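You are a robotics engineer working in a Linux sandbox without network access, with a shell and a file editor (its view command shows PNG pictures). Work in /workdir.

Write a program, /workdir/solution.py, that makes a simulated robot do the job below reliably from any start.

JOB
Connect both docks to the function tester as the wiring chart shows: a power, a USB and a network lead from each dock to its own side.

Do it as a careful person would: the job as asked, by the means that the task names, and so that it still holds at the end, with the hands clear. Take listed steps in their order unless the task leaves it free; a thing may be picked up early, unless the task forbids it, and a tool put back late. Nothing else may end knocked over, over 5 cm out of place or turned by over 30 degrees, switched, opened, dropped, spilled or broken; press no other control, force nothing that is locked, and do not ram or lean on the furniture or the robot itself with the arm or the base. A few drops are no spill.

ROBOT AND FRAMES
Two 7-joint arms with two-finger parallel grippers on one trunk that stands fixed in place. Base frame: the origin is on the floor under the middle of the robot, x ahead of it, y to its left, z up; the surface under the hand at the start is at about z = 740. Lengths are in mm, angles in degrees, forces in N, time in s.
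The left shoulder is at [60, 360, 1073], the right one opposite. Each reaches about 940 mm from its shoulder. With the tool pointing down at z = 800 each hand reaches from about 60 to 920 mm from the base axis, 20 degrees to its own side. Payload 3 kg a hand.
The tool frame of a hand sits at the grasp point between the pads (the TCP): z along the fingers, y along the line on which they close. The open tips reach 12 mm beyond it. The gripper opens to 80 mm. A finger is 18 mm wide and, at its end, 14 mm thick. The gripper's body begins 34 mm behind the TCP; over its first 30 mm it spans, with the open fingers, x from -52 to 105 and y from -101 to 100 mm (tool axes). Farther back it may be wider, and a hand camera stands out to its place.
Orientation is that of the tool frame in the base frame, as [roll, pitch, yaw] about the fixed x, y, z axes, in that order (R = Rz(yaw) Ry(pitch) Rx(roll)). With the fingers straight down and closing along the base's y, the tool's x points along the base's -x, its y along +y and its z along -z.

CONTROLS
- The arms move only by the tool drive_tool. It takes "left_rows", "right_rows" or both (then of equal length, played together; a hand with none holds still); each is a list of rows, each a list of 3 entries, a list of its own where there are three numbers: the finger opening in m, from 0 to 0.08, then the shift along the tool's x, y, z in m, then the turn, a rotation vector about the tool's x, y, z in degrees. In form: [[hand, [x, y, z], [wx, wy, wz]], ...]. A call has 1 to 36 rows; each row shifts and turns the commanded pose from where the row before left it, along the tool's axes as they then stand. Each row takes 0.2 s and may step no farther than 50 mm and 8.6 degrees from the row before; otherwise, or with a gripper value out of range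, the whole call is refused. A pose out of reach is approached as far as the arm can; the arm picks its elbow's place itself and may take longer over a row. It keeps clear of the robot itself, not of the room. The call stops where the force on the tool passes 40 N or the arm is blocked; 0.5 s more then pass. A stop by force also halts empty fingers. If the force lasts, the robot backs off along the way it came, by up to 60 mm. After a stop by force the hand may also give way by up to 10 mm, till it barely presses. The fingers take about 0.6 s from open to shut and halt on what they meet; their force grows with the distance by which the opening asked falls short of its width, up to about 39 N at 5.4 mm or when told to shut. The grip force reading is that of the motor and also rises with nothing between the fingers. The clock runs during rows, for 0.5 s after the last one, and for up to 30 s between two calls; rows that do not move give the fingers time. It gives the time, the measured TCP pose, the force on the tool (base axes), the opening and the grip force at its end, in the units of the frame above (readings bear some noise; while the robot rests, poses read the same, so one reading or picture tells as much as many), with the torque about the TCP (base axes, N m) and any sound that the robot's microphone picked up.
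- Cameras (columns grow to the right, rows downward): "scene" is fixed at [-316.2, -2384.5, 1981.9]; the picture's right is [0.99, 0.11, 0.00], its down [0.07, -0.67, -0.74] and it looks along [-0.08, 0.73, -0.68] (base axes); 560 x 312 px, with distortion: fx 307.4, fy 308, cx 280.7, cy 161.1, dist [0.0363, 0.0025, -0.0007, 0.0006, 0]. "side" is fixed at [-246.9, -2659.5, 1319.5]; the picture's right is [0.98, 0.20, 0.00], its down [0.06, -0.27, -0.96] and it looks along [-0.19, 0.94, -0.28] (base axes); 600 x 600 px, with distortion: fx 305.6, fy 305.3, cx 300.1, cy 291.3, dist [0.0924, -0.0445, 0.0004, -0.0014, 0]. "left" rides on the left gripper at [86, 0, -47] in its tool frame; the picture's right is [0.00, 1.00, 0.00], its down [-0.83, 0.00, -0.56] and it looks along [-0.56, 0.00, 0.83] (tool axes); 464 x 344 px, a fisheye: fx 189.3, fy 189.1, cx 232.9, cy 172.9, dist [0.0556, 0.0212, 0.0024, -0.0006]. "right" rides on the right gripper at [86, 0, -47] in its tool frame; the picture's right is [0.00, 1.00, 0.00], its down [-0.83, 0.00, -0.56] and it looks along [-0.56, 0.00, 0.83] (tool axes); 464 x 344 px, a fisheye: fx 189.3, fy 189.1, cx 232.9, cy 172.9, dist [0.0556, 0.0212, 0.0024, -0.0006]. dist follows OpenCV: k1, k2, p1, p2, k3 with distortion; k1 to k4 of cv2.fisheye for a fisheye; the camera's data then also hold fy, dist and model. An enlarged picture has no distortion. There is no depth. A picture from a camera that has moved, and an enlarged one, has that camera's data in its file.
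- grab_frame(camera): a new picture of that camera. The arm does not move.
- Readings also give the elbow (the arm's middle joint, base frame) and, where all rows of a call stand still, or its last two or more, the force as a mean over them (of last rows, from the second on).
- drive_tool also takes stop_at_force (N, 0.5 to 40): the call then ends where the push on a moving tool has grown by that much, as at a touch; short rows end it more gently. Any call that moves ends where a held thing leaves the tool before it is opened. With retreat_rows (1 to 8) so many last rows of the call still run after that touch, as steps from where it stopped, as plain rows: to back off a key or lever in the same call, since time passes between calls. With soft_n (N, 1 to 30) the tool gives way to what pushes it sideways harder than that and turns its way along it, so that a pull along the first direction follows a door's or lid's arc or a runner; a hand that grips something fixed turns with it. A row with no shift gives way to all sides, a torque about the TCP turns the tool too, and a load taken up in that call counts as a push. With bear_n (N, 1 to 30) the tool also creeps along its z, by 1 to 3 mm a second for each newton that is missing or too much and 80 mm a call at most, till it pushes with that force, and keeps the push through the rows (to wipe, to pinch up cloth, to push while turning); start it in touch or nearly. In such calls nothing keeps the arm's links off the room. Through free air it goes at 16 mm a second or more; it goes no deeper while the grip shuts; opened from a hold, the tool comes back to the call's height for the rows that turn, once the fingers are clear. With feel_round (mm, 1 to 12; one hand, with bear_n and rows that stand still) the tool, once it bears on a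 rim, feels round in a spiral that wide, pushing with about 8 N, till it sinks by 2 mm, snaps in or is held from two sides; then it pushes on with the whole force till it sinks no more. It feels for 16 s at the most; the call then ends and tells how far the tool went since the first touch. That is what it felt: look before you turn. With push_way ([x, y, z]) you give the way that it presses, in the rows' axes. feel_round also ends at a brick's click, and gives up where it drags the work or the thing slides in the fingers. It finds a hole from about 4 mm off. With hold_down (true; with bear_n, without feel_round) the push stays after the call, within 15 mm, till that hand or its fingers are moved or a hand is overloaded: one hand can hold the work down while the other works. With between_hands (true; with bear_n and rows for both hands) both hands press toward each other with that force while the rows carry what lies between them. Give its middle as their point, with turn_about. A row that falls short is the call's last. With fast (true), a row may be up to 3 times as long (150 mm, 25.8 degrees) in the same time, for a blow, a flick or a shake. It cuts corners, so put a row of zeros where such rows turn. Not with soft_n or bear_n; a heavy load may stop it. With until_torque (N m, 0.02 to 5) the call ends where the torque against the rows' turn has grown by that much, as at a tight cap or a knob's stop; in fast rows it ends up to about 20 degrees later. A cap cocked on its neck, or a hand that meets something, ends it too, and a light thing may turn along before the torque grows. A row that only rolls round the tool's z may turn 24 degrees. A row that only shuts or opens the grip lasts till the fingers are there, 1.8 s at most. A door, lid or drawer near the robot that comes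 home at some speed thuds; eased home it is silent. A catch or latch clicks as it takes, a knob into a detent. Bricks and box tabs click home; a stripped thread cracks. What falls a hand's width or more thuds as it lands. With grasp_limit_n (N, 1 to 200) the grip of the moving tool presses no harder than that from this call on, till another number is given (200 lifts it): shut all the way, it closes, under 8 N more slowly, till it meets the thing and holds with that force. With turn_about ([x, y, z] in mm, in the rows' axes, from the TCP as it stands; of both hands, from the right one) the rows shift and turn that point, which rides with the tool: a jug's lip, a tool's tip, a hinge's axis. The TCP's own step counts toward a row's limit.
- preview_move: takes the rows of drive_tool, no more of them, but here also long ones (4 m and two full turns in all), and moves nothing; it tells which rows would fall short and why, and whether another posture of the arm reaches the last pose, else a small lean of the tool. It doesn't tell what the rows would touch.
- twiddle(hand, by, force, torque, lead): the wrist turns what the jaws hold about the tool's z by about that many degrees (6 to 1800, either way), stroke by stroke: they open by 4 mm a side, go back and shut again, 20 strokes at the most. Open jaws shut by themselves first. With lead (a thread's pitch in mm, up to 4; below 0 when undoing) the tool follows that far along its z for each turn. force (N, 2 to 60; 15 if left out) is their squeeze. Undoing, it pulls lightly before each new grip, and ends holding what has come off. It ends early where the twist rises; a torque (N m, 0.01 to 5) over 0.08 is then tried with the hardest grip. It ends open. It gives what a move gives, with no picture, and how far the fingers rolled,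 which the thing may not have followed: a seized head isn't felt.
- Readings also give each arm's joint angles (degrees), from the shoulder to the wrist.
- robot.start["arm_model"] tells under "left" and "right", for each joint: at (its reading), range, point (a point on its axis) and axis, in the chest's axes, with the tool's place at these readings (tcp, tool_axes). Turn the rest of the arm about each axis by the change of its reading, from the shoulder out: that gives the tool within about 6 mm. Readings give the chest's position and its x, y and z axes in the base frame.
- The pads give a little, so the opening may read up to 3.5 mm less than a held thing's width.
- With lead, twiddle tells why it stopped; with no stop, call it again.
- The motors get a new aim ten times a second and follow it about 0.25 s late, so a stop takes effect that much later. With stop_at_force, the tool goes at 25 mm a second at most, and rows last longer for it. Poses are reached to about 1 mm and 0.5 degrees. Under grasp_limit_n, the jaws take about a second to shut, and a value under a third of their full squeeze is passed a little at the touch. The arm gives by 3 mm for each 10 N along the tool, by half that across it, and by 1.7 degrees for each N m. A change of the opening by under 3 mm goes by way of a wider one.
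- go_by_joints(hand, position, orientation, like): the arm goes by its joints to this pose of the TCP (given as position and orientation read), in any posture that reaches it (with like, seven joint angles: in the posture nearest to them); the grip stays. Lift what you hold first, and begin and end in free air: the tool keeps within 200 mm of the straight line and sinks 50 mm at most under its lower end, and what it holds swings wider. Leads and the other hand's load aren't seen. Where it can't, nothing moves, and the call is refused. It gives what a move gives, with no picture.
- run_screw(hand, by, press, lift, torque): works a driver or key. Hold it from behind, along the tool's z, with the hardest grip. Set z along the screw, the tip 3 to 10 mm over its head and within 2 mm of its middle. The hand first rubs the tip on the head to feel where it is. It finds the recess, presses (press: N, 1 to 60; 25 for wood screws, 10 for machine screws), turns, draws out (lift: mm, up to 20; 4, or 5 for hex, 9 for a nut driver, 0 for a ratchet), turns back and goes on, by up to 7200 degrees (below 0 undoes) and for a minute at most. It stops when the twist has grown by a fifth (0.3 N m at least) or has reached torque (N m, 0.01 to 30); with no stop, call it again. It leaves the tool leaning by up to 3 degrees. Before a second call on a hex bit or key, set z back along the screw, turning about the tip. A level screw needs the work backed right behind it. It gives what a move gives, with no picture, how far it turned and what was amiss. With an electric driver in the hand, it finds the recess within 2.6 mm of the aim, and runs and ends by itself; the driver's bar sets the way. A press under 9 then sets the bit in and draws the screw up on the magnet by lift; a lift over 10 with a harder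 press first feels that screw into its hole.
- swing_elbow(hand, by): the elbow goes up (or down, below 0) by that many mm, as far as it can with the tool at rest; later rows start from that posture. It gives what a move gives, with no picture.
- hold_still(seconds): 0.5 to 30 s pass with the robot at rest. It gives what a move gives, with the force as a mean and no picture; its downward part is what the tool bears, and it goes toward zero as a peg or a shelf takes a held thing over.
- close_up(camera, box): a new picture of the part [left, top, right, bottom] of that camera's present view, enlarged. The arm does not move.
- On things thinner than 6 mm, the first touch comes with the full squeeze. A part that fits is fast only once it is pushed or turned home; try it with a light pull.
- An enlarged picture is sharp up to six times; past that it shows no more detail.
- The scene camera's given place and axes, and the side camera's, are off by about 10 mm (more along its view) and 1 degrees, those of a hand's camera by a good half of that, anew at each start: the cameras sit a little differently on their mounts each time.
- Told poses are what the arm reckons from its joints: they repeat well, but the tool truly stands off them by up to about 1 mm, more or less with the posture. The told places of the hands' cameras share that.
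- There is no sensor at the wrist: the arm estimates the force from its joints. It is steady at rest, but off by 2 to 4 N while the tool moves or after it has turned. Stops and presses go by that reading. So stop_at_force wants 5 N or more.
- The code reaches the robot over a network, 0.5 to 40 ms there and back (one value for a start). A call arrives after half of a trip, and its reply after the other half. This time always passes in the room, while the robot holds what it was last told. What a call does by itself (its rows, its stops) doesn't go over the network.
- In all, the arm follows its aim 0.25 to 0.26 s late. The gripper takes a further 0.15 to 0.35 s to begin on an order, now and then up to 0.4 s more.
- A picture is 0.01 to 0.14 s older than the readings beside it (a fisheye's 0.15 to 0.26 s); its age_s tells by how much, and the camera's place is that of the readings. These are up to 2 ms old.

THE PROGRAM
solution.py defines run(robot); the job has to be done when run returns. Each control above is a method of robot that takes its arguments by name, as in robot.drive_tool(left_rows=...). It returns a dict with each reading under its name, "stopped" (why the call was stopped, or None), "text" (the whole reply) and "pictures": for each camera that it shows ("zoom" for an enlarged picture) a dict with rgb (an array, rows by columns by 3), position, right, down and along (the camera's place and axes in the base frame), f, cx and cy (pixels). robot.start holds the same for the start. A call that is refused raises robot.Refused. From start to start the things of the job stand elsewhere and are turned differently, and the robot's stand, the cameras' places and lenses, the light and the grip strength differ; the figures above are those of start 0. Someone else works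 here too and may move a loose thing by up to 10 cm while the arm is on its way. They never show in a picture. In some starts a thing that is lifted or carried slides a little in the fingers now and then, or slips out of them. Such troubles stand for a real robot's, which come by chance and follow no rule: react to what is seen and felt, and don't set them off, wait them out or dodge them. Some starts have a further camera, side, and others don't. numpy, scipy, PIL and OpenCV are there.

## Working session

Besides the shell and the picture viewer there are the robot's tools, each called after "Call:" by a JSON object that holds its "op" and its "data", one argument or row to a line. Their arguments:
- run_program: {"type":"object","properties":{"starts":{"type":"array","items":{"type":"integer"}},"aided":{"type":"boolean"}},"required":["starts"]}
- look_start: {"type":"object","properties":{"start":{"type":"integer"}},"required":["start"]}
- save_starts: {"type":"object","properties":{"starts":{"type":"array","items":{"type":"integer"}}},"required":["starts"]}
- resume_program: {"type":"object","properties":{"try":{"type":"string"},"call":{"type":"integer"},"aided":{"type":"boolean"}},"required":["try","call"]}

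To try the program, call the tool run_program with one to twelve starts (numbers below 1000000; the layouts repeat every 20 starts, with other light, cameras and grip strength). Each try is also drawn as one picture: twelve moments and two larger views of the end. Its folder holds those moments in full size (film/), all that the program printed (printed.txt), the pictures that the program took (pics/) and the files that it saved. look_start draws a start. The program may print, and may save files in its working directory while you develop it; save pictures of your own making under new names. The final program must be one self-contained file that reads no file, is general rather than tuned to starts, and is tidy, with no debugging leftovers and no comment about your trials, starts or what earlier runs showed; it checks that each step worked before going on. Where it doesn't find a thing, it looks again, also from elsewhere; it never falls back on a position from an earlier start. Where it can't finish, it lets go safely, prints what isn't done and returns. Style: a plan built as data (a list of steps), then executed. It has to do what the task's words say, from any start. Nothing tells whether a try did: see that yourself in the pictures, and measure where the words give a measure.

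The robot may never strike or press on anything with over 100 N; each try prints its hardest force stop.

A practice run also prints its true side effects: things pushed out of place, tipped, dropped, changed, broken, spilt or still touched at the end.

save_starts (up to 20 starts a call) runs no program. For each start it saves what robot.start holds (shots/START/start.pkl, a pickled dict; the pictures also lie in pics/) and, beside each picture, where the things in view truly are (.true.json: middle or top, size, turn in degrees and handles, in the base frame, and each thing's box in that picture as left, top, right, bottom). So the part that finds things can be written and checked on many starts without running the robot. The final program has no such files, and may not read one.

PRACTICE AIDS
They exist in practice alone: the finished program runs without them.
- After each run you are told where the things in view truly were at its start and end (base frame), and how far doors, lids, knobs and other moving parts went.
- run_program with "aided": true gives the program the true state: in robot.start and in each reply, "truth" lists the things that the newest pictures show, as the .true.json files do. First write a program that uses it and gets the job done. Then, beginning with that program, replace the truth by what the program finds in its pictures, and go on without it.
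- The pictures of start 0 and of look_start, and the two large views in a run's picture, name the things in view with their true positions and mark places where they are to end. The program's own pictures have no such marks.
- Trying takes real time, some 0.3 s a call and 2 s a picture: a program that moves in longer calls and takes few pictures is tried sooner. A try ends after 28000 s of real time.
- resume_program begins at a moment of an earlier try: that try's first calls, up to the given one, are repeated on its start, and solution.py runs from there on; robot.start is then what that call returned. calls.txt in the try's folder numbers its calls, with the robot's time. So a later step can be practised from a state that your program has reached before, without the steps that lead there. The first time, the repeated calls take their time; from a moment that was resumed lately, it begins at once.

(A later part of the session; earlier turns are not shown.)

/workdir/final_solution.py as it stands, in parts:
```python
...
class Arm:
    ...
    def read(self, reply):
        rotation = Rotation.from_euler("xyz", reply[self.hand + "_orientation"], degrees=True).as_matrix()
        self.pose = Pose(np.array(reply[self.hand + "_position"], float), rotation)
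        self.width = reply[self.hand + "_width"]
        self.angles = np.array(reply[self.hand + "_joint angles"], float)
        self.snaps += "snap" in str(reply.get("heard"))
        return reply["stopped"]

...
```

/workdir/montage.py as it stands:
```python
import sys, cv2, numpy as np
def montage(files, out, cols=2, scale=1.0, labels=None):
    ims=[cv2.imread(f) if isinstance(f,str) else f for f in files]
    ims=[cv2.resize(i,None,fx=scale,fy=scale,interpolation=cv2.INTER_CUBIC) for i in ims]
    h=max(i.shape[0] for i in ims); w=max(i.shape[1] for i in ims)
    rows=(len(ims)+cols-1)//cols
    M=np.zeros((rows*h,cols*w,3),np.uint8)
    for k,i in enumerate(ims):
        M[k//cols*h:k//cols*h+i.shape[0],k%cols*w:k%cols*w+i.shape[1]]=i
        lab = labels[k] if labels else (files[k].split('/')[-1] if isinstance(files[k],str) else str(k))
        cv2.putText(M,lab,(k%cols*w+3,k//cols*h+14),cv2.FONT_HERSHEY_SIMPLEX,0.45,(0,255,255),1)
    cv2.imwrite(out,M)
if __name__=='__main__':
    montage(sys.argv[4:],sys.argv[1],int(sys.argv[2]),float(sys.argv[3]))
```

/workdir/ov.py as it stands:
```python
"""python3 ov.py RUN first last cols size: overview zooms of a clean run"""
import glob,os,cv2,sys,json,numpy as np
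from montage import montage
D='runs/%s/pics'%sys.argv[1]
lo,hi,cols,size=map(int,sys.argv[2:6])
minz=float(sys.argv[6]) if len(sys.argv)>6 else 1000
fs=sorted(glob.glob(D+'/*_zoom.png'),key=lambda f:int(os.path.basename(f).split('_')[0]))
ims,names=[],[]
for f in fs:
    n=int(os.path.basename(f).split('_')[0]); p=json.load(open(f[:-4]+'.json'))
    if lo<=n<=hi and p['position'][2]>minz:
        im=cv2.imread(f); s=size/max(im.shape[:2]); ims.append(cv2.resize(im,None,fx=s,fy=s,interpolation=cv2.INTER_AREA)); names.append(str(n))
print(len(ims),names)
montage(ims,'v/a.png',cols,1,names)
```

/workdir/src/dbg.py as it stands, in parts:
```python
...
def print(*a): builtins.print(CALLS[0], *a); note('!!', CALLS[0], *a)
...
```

View /workdir/v/a.png

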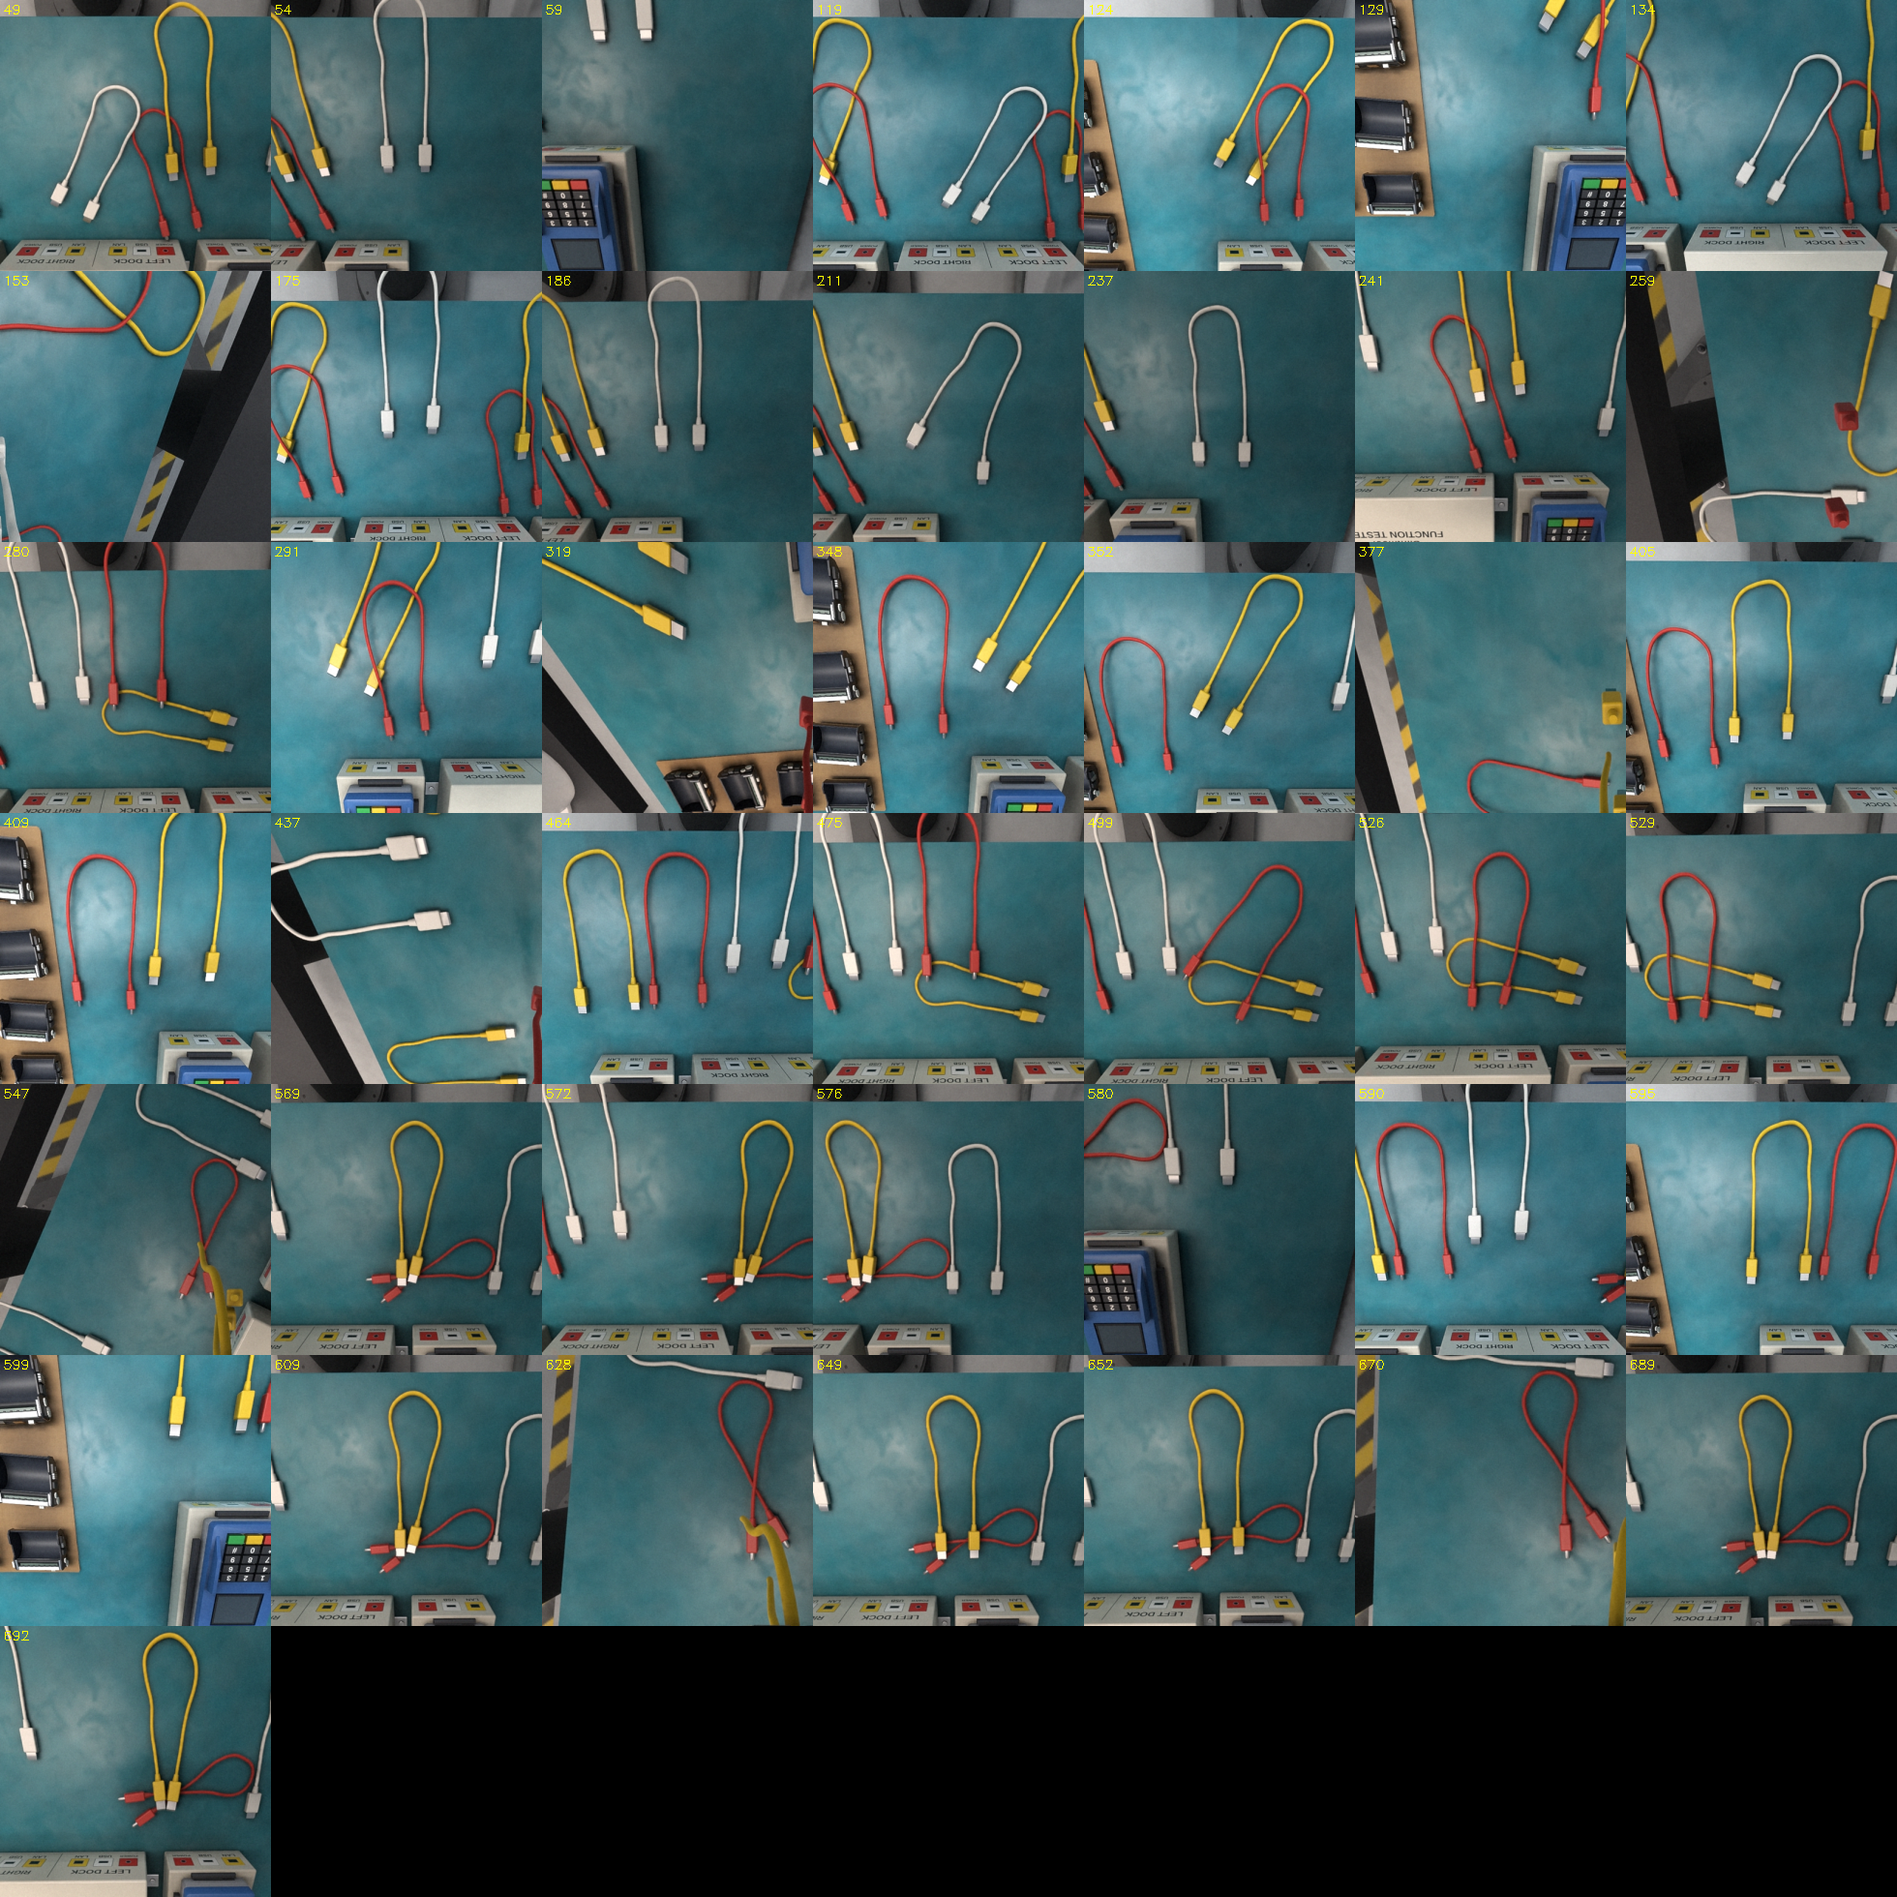

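```bash
cd /workdir; python3 ov.py 041_start144 693 1600 8 240 1050; cp v/a.png v/b.png; python3 ov.py 041_start146 0 1000 8 240 1050
```

```text
60 ['707', '711', '715', '725', '729', '733', '738', '752', '756', '760', '770', '775', '779', '783', '797', '801', '805', '816', '820', '824', '828', '842', '847', '851', '861', '865', '869', '873', '897', '901', '927', '930', '948', '968', '971', '989', '1009', '1019', '1052', '1075', '1109', '1142', '1177', '1212', '1260', '1264', '1290', '1316', '1319', '1351', '1383', '1416', '1448', '1473', '1476', '1480', '1505', '1532', '1569', '1597']
74 ['68', '73', '79', '146', '151', '155', '167', '194', '223', '227', '253', '282', '289', '293', '311', '333', '344', '368', '391', '395', '413', '433', '462', '466', '470', '480', '485', '490', '495', '513', '517', '521', '532', '536', '541', '546', '569', '573', '577', '588', '592', '597', '602', '620', '624', '628', '638', '642', '648', '653', '679', '709', '720', '744', '768', '771', '776', '780', '790', '794', '799', '810', '828', '846', '849', '874', '902', '906', '923', '942', '945', '963', '983', '986']
```

View /workdir/v/b.png

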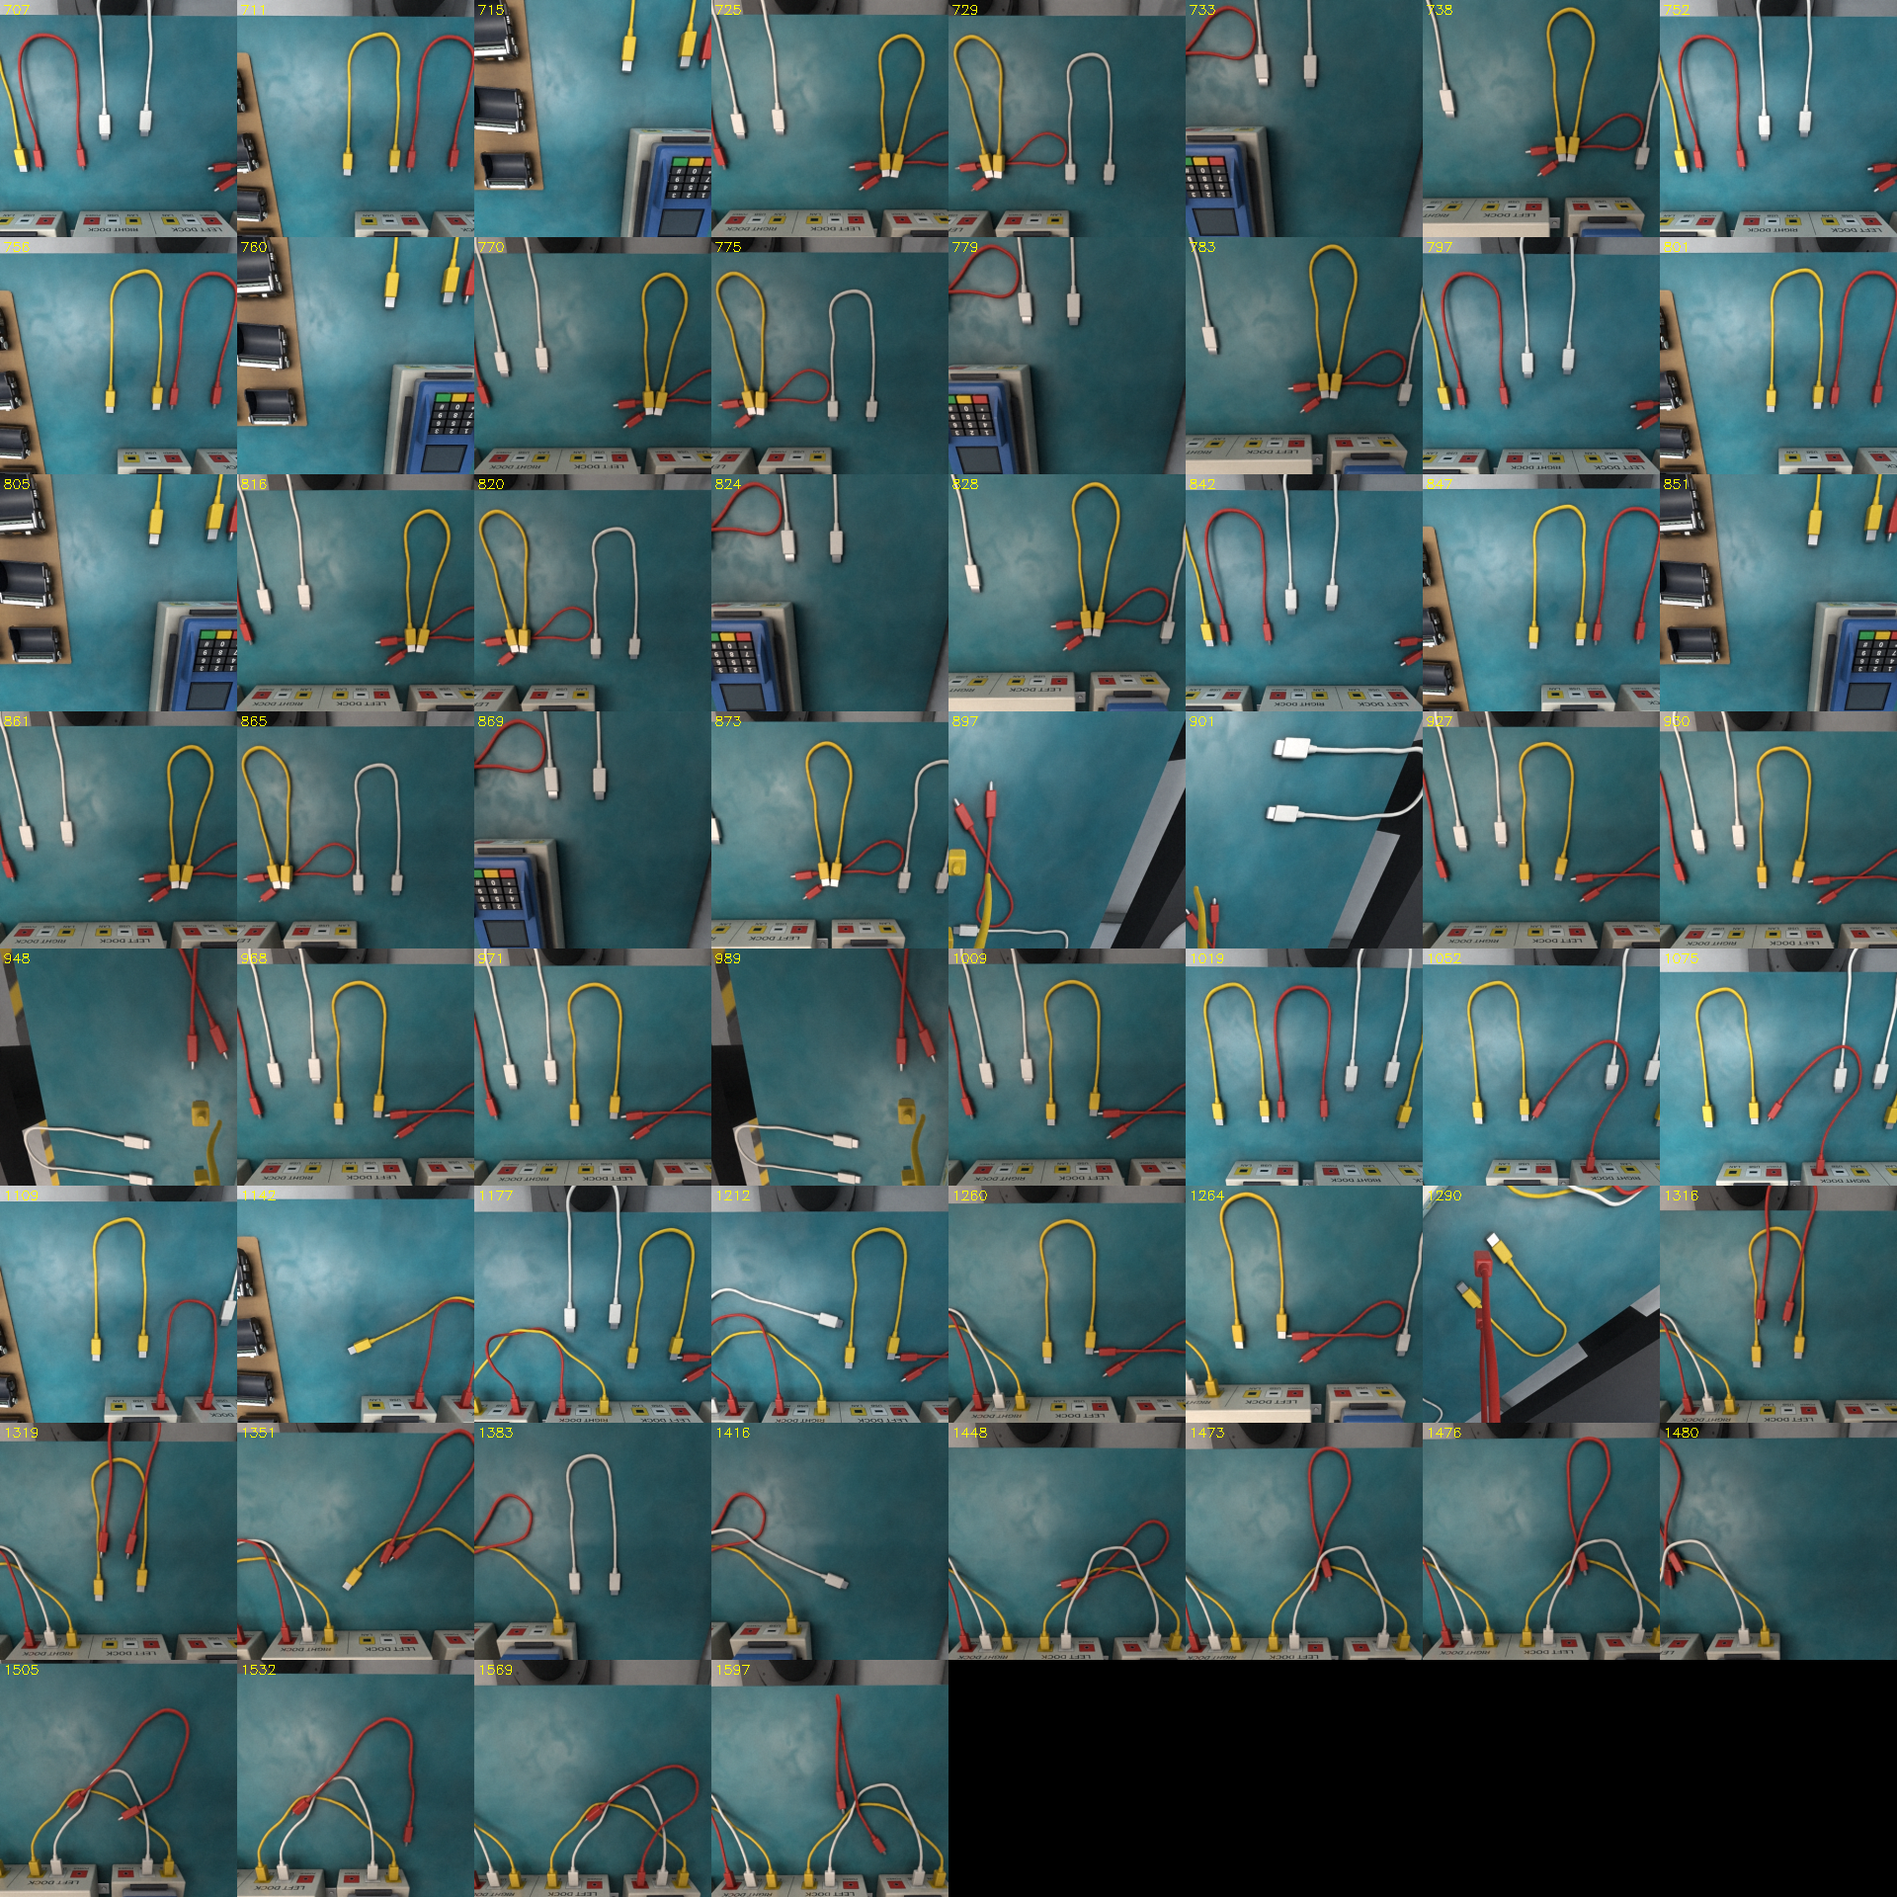

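View /workdir/v/a.png

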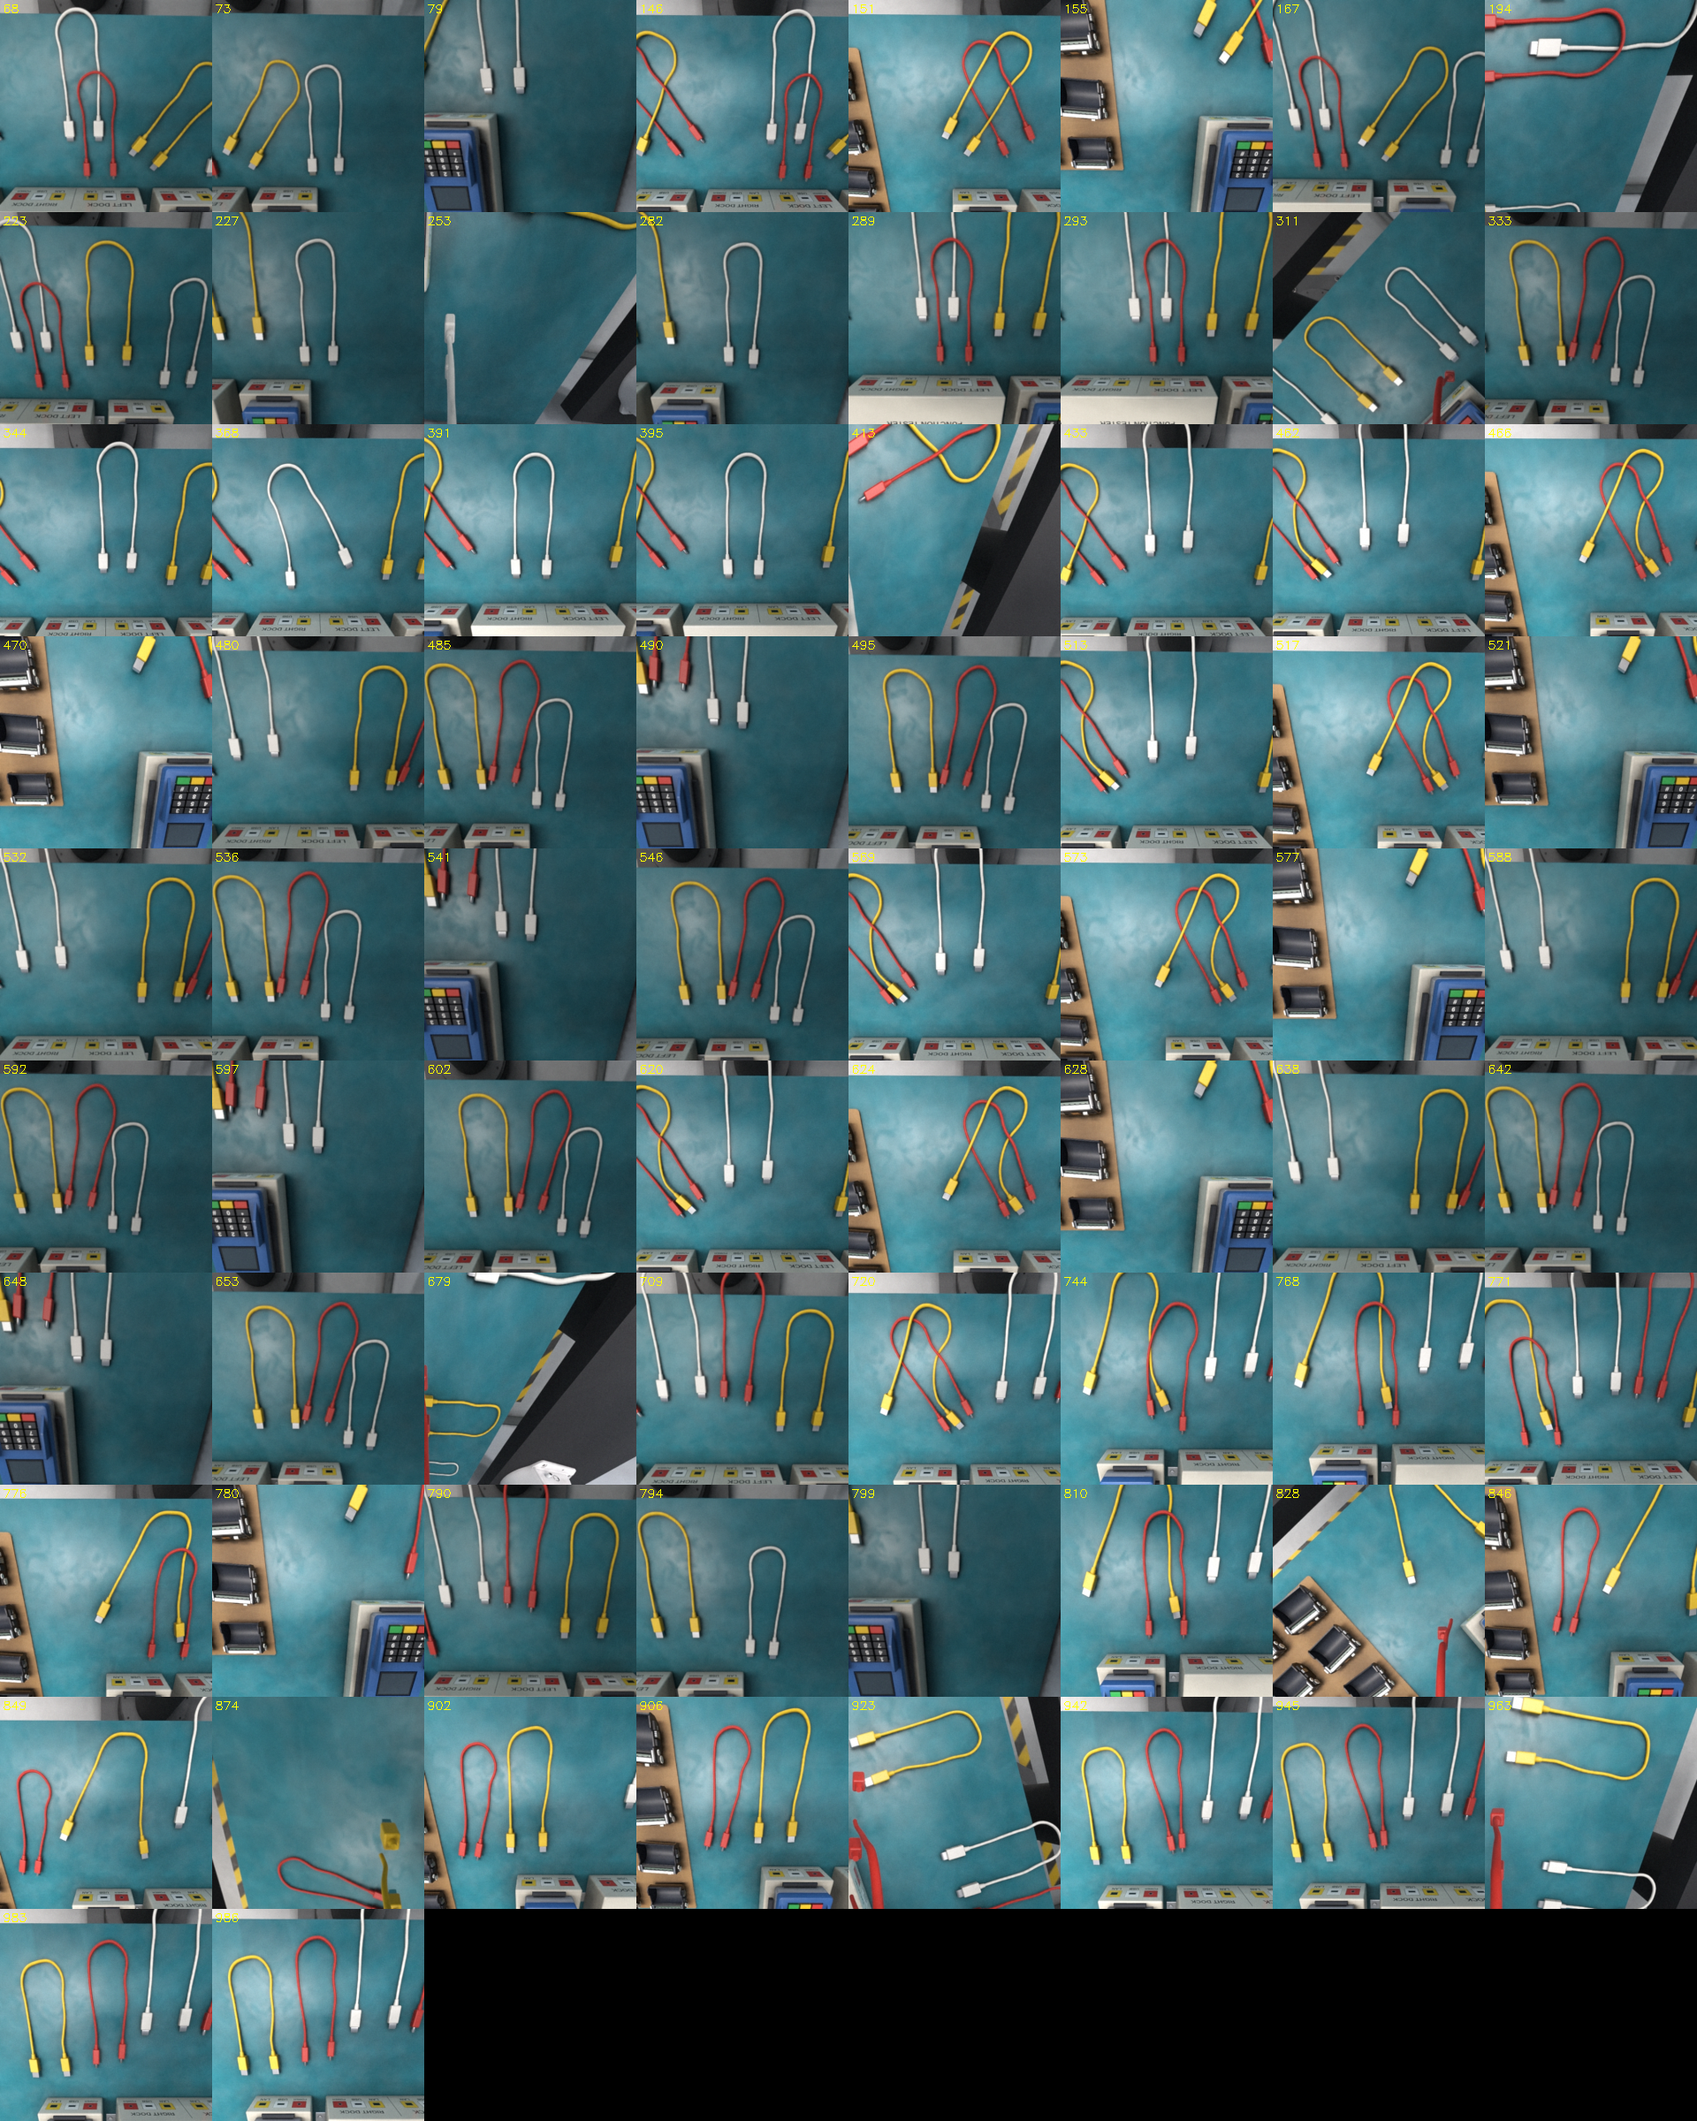

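```bash
cd /workdir; cp solution.py solution_041.py; cp -r src src_v9; sh lh.sh 040_start84 400 | cut -c1-260 | head -60; cat src/dbg.py; grep -n "note" src/p4.py | cut -c1-220
```

```text
    pic 14 p18 p24 p28 p32 p36
lay out r.USB [<-155,-54>, <-100,-55>]  p114
== r.USB (-79,-54 -30°) (-53,-8 -24°) lift r.at [-211.   49.] to <-155,-54>
   * 122 r [318.4 109.8 753. ] F [-0.4 -3.2  6.2] w 10.2 stopped in row 1 (r.hand): the force on the tool passed its limit at 40  G cost 0.0 open 18 yaw 64 z 0.3 width 10.2
!! 122 sort_out right: the fingers shut to 10.2 mm instead of 4 mm p132 p136 p140 p150 p154 p158
lay out l.USB [<-65,319>, <-50,345>]  p162
== l.USB (-131,251 0°) (-131,303 0°) p165 move l.USB (-135,303 1°) by 17.0 at 4.0 G cost 0.0 open 29 yaw 1 z 0.3 width 16.0 L (-75,357 0°) p184
== l.USB (-126,251 -30°) (-74,357 0°) p187 move l.USB (-129,252 -31° 0.89) by 17.0 at 4.0 G cost 0.0 open 29 yaw -31 z 0.6 width 16.2 L (-76,283 0° 0.89) p208
== l.USB (-73,282 0°) (-73,357 6°)
lay out r.USB [<-155,-54>, <-100,-55>]  p218
== r.USB (-80,-53 -30°) (-58,-6 -30°) lift r.at [-216.   41.] to <-155,-54>
   * 226 r [313.1 102.1 753.5] F [ 1.2  1.6 -0.1] w 11.6 stopped in row 1 (r.hand): the force on the tool passed its limit at 40  G cost 0.7 open 18 yaw 86 z 0.8 width 11.6
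!! 226 sort_out right: the fingers shut to 11.6 mm instead of 4 mm
   * 227 r [312.8 101.7 753. ] F [1.  0.6 0.4] w 11.4 stopped in row 1 (r.hand): the force on the tool passed its limit at 40  p236 p240 p244 p254 p258 p262
lay out r.USB [<-155,-54>, <-100,-55>]  p272
== r.USB (-82,-53 -30°) (-62,-4 -30°) lift r.at [-217.   48.] to <-155,-54> G cost 0.3 open 18 yaw 68 z 0.2 width 3.1 p288 p311
== r.USB (-154,-79 0°) (-160,-16 0°)
lay out r.pow [<-50,-355>, <-50,-375>]  p315
== r.pow (-53,-210 6°) (-62,-159 6°) lift l.at [-219. -205.] to <-50,-355> G cost 1.2 open 18 yaw -85 z -0.1 width 2.4 p341 p369
== r.pow (-65,-401 0°) (-52,-326 0°)
lay out r.net [<-100,-254>, <-100,-255>]  p372
== r.net (-144,-272 -30°) (-120,-226 -30°) lift l.at [-276. -167.] to <-100,-254> G cost 0.7 open 18 yaw -106 z 0.2 width 2.6 p396 p423
== r.net (-98,-296 -6°) (-105,-220 0°)
lay out r.pow [<-100,-154>, <-50,-355>]  p426
== r.pow (-64,-401 0°) (-52,-326 0°) lift l.at [-217. -354.] to <-100,-154> G cost 0.7 open 18 yaw -96 z 0.3 width 2.4 p454 p481
== r.pow (-103,-188 0°) (-104,-117 6°)
lay out l.net [<-50,405>, <-100,205>]  p491
== l.net (-125,109 6°) (-133,161 6°) p494 move l.net (-133,161 9°) by 15.0 at 4.0 G cost 0.0 open 27 yaw 9 z 0.6 width 14.3 L (-92,180 0°) p513
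== l.net (-122,111 -12°) (-91,180 0°) p516 move l.net (-123,112 -10°) by 15.0 at 4.0 G cost 2.9 open 20 yaw -10 z 3.6 width 13.9 L (-84,106 0°) p536
== l.net (-84,105 0°) (-91,179 6°)
lay out l.USB [<-65,319>, <-50,345>]  p540
== l.USB (-72,282 0°) (-74,357 6°) p543 move l.USB (-75,356 2°) by 17.0 at 4.0 G cost 0.0 open 29 yaw 2 z 0.9 width 16.0 L (-48,349 0°) p563
== l.USB (-72,282 -12°) (-45,349 0°) p566 move l.USB (-75,283 -9°) by 17.0 at 4.0 G cost 0.0 open 29 yaw -9 z 0.4 width 16.0 L (-57,291 0°) p584
== l.USB (-52,291 0°) (-44,349 0°)
lay out l.net [<-50,405>, <-100,205>]  p588
== l.net (-83,106 0°) (-91,180 6°) lift r.at [-251.  123.] to <-100,205>
   * 603 r [279.2 184.1 753.2] F [ 0.1 -1.1 -0.7] w 2.4 stopped in row 1 (r.hand): the force on the tool passed its limit at 40  G cost 0.7 open 18 yaw 98 z 0.5 width 2.4 p611 p637
== l.net (-101,170 0°) (-103,245 0°)
lay out l.pow [<-155,54>, <-100,45>]  p640
== l.pow (-24,104 18°) (-39,154 18°) lift l.at [-189.   81.] to <-155,54> G cost 0.3 open 18 yaw -74 z -0.1 width 2.4 p656 p677
== l.pow (-152,26 0°) (-154,92 6°)
lay out l.net [<-100,154>, <-50,405>]  p681
== l.net (-101,171 0°) (-104,246 0°) lift r.at [-264.  205.] to <-100,154> G cost 0.7 open 18 yaw 94 z 1.0 width 2.4 p704 p730
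== l.net (-100,118 -6°) (-106,191 -6°) p740
== r.pow (-103,-187 0°) (-104,-116 6°) p743 plug (-104,-117 5°) -> -104.0 0.0 G cost 0.0 open 24 yaw 5 z 1.0 width 11.1 ok p772
== r.pow [-184] (-100,-192 -30°) p775 plug (-101,-192 -31°) -> -184.0 2.3
   * 786 r [ 424.3 -128.5  767. ] F [-1.9  1.3  0.2] w 0.0 stopped in row 2 (r.hand): the force on the tool passed its limit at 40  G cost 2.3 open 33 yaw -55 z 11.9 width 0.0
!! 786 connect r.pow: the fingers shut to 0.0 mm instead of 12 mm p796
== r.pow [-184] (-98,-190 -48°) p799 plug (-98,-190 -49°) -> -184.0 1.5 G cost 1.5 open 30 yaw -65 z 1.2 width 11.1 ok p831
== r.net (-99,-296 -6°) (-105,-220 0°) p834 plug (-105,-220 -2°) -> -32.0 0.0 G cost 0.0 open 27 yaw -2 z 0.7 width 14.3 ok p863
== r.net [-256] (-98,-285 -66°) p866 plug (-98,-283 -66°) -> -256.0 0.0 G cost 0.0 open 27 yaw -66 z 1.2 width 14.3 ok p899
== r.USB (-153,-93 -6°) (-161,-17 0°) p902 plug (-155,-92 -3°) -> -220.0 0.0 G cost 0.0 open 29 yaw -3 z 0.7 width 16.0 ok p933
== r.USB [-68] (-153,-19 72°) p936 plug (-153,-18 73° 0.89) -> -68.0 0.0 G cost 0.0 open 29 yaw 73 z 1.5 width 16.0 ok p966 p970
inspect {-104: (-0.25), -32: (0), -68: (-0.25), -184: (-0.25), -256: (-0.25), -220: (-0.5)} p981
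== l.net (-100,118 0°) (-107,191 -6°) p984 plug (-101,118 -2°) -> 32.0 0.0 G cost 0.0 open 27 yaw -2 z 0.5 width 14.3 ok p1012
== l.net [256] (-101,190 36°) p1015 plug (-103,190 39°) -> 256.0 0.0 G cost 0.0 open 27 yaw 39 z 1.1 width 14.3 ok p1046
== l.USB (-52,291 0°) (-44,349 0°) p1049 plug (-56,291 1°) -> 68.0 0.0 G cost 0.0 open 29 yaw 1 z 1.1 width 16.0 ok p1078
== l.USB [220] (-56,324 60°) p1081 plug (-57,323 63°) -> 220.0 None move l.USB (-57,323 63°) by 17.0 at 4.0 G cost 1.5 open 39 yaw 87 z 0.3 width 16.2 L (-66,309 7°) p1104
== l.USB [220] (-61,310 48°) p1107 plug (-63,308 49°) -> 220.0 1.0 G cost 1.0 open 35 yaw 33 z 0.8 width 16.0 ok p1135
== l.pow (-152,25 0°) (-154,92 6°) p1138 plug (-155,92 4°) -> 184.0 0.7 G cost 0.7 open 24 yaw 4 z 0.9 width 11.1 ok p1166


import builtins, traceback
np.set_printoptions(precision=2, suppress=True, linewidth=200)
LOG = open('log.txt', 'w'); CALLS = [0]
def note(*a, **k): builtins.print(*a, file=LOG, flush=True, **k)
def print(*a): builtins.print(CALLS[0], *a); note('!!', CALLS[0], *a)
def note_job(job):
    robot = job.arms['left'].robot
    def wrap(name):
        f = getattr(robot, name)
        def g(**k):
            CALLS[0] += 1
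            if CALLS[0] > 2300: raise SystemExit('too long')
            r = f(**k)
            if name == 'close_up': note('    pic', CALLS[0])
            return r
        setattr(robot, name, g)
    for name in ('drive_tool', 'go_by_joints', 'hold_still', 'close_up', 'grab_frame'): wrap(name)
def note_reply(arm, r):
    arm.force = np.array(r[arm.hand + '_contact_force'], float)
    ex = [l[:130] for l in r['text'].split('\n') if not l.startswith(('left_','right_','clock','chest','left joints','right joints','stopped','heard: snap','the left tool went','the right tool went','stops so far'))]
    st = r['stopped'] or ''
    if ex or (st and 'as much as was asked' not in st and 'it sank' not in st): note('   *', CALLS[0], arm.hand[0], arm.pose.position, 'F', arm.force, 'w', arm.width, st[:75], ex or '')
def brief(panel, plugs): return ' '.join('(%.0f,%.0f %.0f° %.2f)' % (*panel.local(p.middle)[:2], wrapped(p.yaw), p.score) for p in plugs)
283:                note("stock", lead, brief(self.panel, lead.plugs))
291:        """Looks over the mat till a lead's loose plugs are in sight and notes their places; returns a chart of them."""
307:        note("==", lead, lead.empty, brief(arm.panel, lead.plugs))
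406:        note("  grasp: cost %.1f open %.0f yaw %.0f z %.1f width %.1f" % (grasp.cost, grasp.opening, tool_yaw(grasp.pose.rotation), arm.pose.position[2] - grasp.pose.position[2], arm.width))
474:                note("  lay down at", brief(arm.panel, [place]))
488:        note("  move", lead, brief(arm.panel, [lead.plugs[index]]), "by", grasp.thickness, "at", np.linalg.norm((grasp.pose.position - lead.plugs[index].middle)[:2]).round())
523:                note("berth", lead, lead.berth)
641:                note("  taken", lane)
665:        note("unhook", lead, hitch.links, brief(self.panel, [hitch.plug, hitch.other] + places))
679:                note("  topple", hand, yaw, tilt, across, [np.median([link.shown for link in plug.course[8:20]]) for plug in (lower, upper)])
700:        note("  lift", lead, arm.hand, "at", arm.panel.local(lift.grasp.pose.position)[:2].round(), "to", lane)
731:            note("lay out", move[0], move[1][:2], "covered" * covered)
770:        note("  push:", (arm.panel.local(arm.pose.position) - arm.panel.local(home.position)).round(1), arm.snaps > snaps, arm.force)
773:            note("  feel:", (arm.panel.local(arm.pose.position) - arm.panel.local(home.position)).round(1), arm.snaps > snaps, arm.force)
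776:            note("  bear:", (arm.panel.local(arm.pose.position) - arm.panel.local(home.position)).round(1), arm.snaps > snaps, arm.force)
812:            note(" plug", brief(arm.panel, [plug]), "->", socket, grasp and round(grasp.cost, 1))
875:        note("inspect", gaps)
911:                note("".join(traceback.format_exception(trouble)) * (not isinstance(trouble, Trouble)), end="")
924:    note_job(job)
```

```bash
cd /workdir; for r in runs/03[2-9]* runs/040* runs/027*; do if grep -q "no way there" $r/log.txt 2>/dev/null; then echo $r; grep -m1 "^calib" $r/log.txt | cut -c1-150; grep -B3 "no way there" $r/log.txt | grep -v " pic " | cut -c1-150; fi; done | head -70; grep -n -B6 -A3 -i refus runs/041_start146/calls.txt | head -50
```

```text
runs/033_start66
calibrated 42 [ -0.44   1.42   8.03  -0.12  -0.16   0.5  529.21  10.19 775.36  -0.03] 0.15
== left power lead [104.0, 184.0] (-108,211 -12° 1.40) (-111,235 -24° 1.40)
  lift left power lead right at [-269.  265.] to Lane(x=-155, y=54)
!! 404 sort_out right: a move was refused: it found no way there; nothing moved
--
== left power lead [104.0, 184.0] (-109,212 -12° 1.40) (-112,236 -24° 1.40)
  lift left power lead right at [-268.  256.] to Lane(x=-155, y=54)
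!! 456 sort_out right: a move was refused: it found no way there; nothing moved
runs/039_start74
calibrated 0 [  1.07  -4.86  -8.27  -0.57   0.28  -0.19 529.99   9.89 775.57   0.07]
== left USB lead [68.0, 220.0] (-84,283 0° 1.36) (-68,340 -6° 1.25)
  lift left USB lead right at [-241.  328.] to Lane(x=-100, y=154)
!! 102 sort_out right: a move was refused: it found no way there; nothing moved
--
== left USB lead [68.0, 220.0] (-225,207 -78° 1.36) (-64,310 -18° 1.35)
  lift left USB lead right at [-228.  382.] to Lane(x=-100, y=154)
!! 250 sort_out right: a move was refused: it found no way there; nothing moved
runs/040_start86
calibrated 42 [ -0.51  -0.14   5.98   0.11  -0.07   0.31 529.69  10.77 775.18   0.11] 0.13
== left power lead [104.0, 184.0] (-113,218 -24° 1.39) (-103,239 0° 1.38)
  lift left power lead right at [-267.  262.] to Lane(x=-155, y=54)
!! 473 sort_out right: a move was refused: it found no way there; nothing moved
--
== left power lead [104.0, 184.0] (-113,218 -24° 1.39) (-103,239 0° 1.38)
  lift left power lead right at [-265.  271.] to Lane(x=-155, y=54)
!! 534 sort_out right: a move was refused: it found no way there; nothing moved
--
== left power lead [104.0, 184.0] (-113,218 -24° 1.39) (-104,239 0° 1.38)
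  lift left power lead right at [-267.  255.] to Lane(x=-155, y=54)
!! 586 sort_out right: a move was refused: it found no way there; nothing moved
```

```bash
cd /workdir; cat t33.py; python3 - <<'E'
import glob,re,numpy as np
# successful cross lifts: distance from the other shoulder
out=[]
for r in sorted(glob.glob('runs/03[2-4]*')+glob.glob('runs/040*')):
    try: L=open(r+'/log.txt').read().split('\n')
    except: continue
    cal=[l for l in L if l.startswith('calib')]
    if not cal: continue
    if not out: print(cal[0])
    nums=re.findall(r'-?\d+\.?\d*',cal[0])
    out.append((r,cal[0]))
print(len(out))
E
```

```text
from t19 import *
from multiprocessing import Pool
def go(run):
    job,charts=stock(run); out=run
    for a,b in permutations(job.leads,2):
        cs=a.crossings(b)
        if cs and str(a)<str(b): out+='\n   %s / %s %s'%(a,b,[(int(c.plug is a.plugs[1]),int(c.other is b.plugs[1]),*map(int,c.links),'+' if c.on_top else '-') for c in cs if max(c.links)<MIDDLE])
        h=a.hitch(b)
        if h: out+='\n   HITCH %s %s %s'%(a,h.links,brief(job.panel,[h.plug,h.other]))
    return out
if __name__=='__main__':
    with Pool(2) as pool:
        for o in pool.imap(go,sys.argv[1:]): print(o,flush=True)
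calibrated 30 [ -0.43  -6.47  -3.67  -0.75   0.04   0.12 529.32  60.08 775.62   0.1 ] 0.08
40
```

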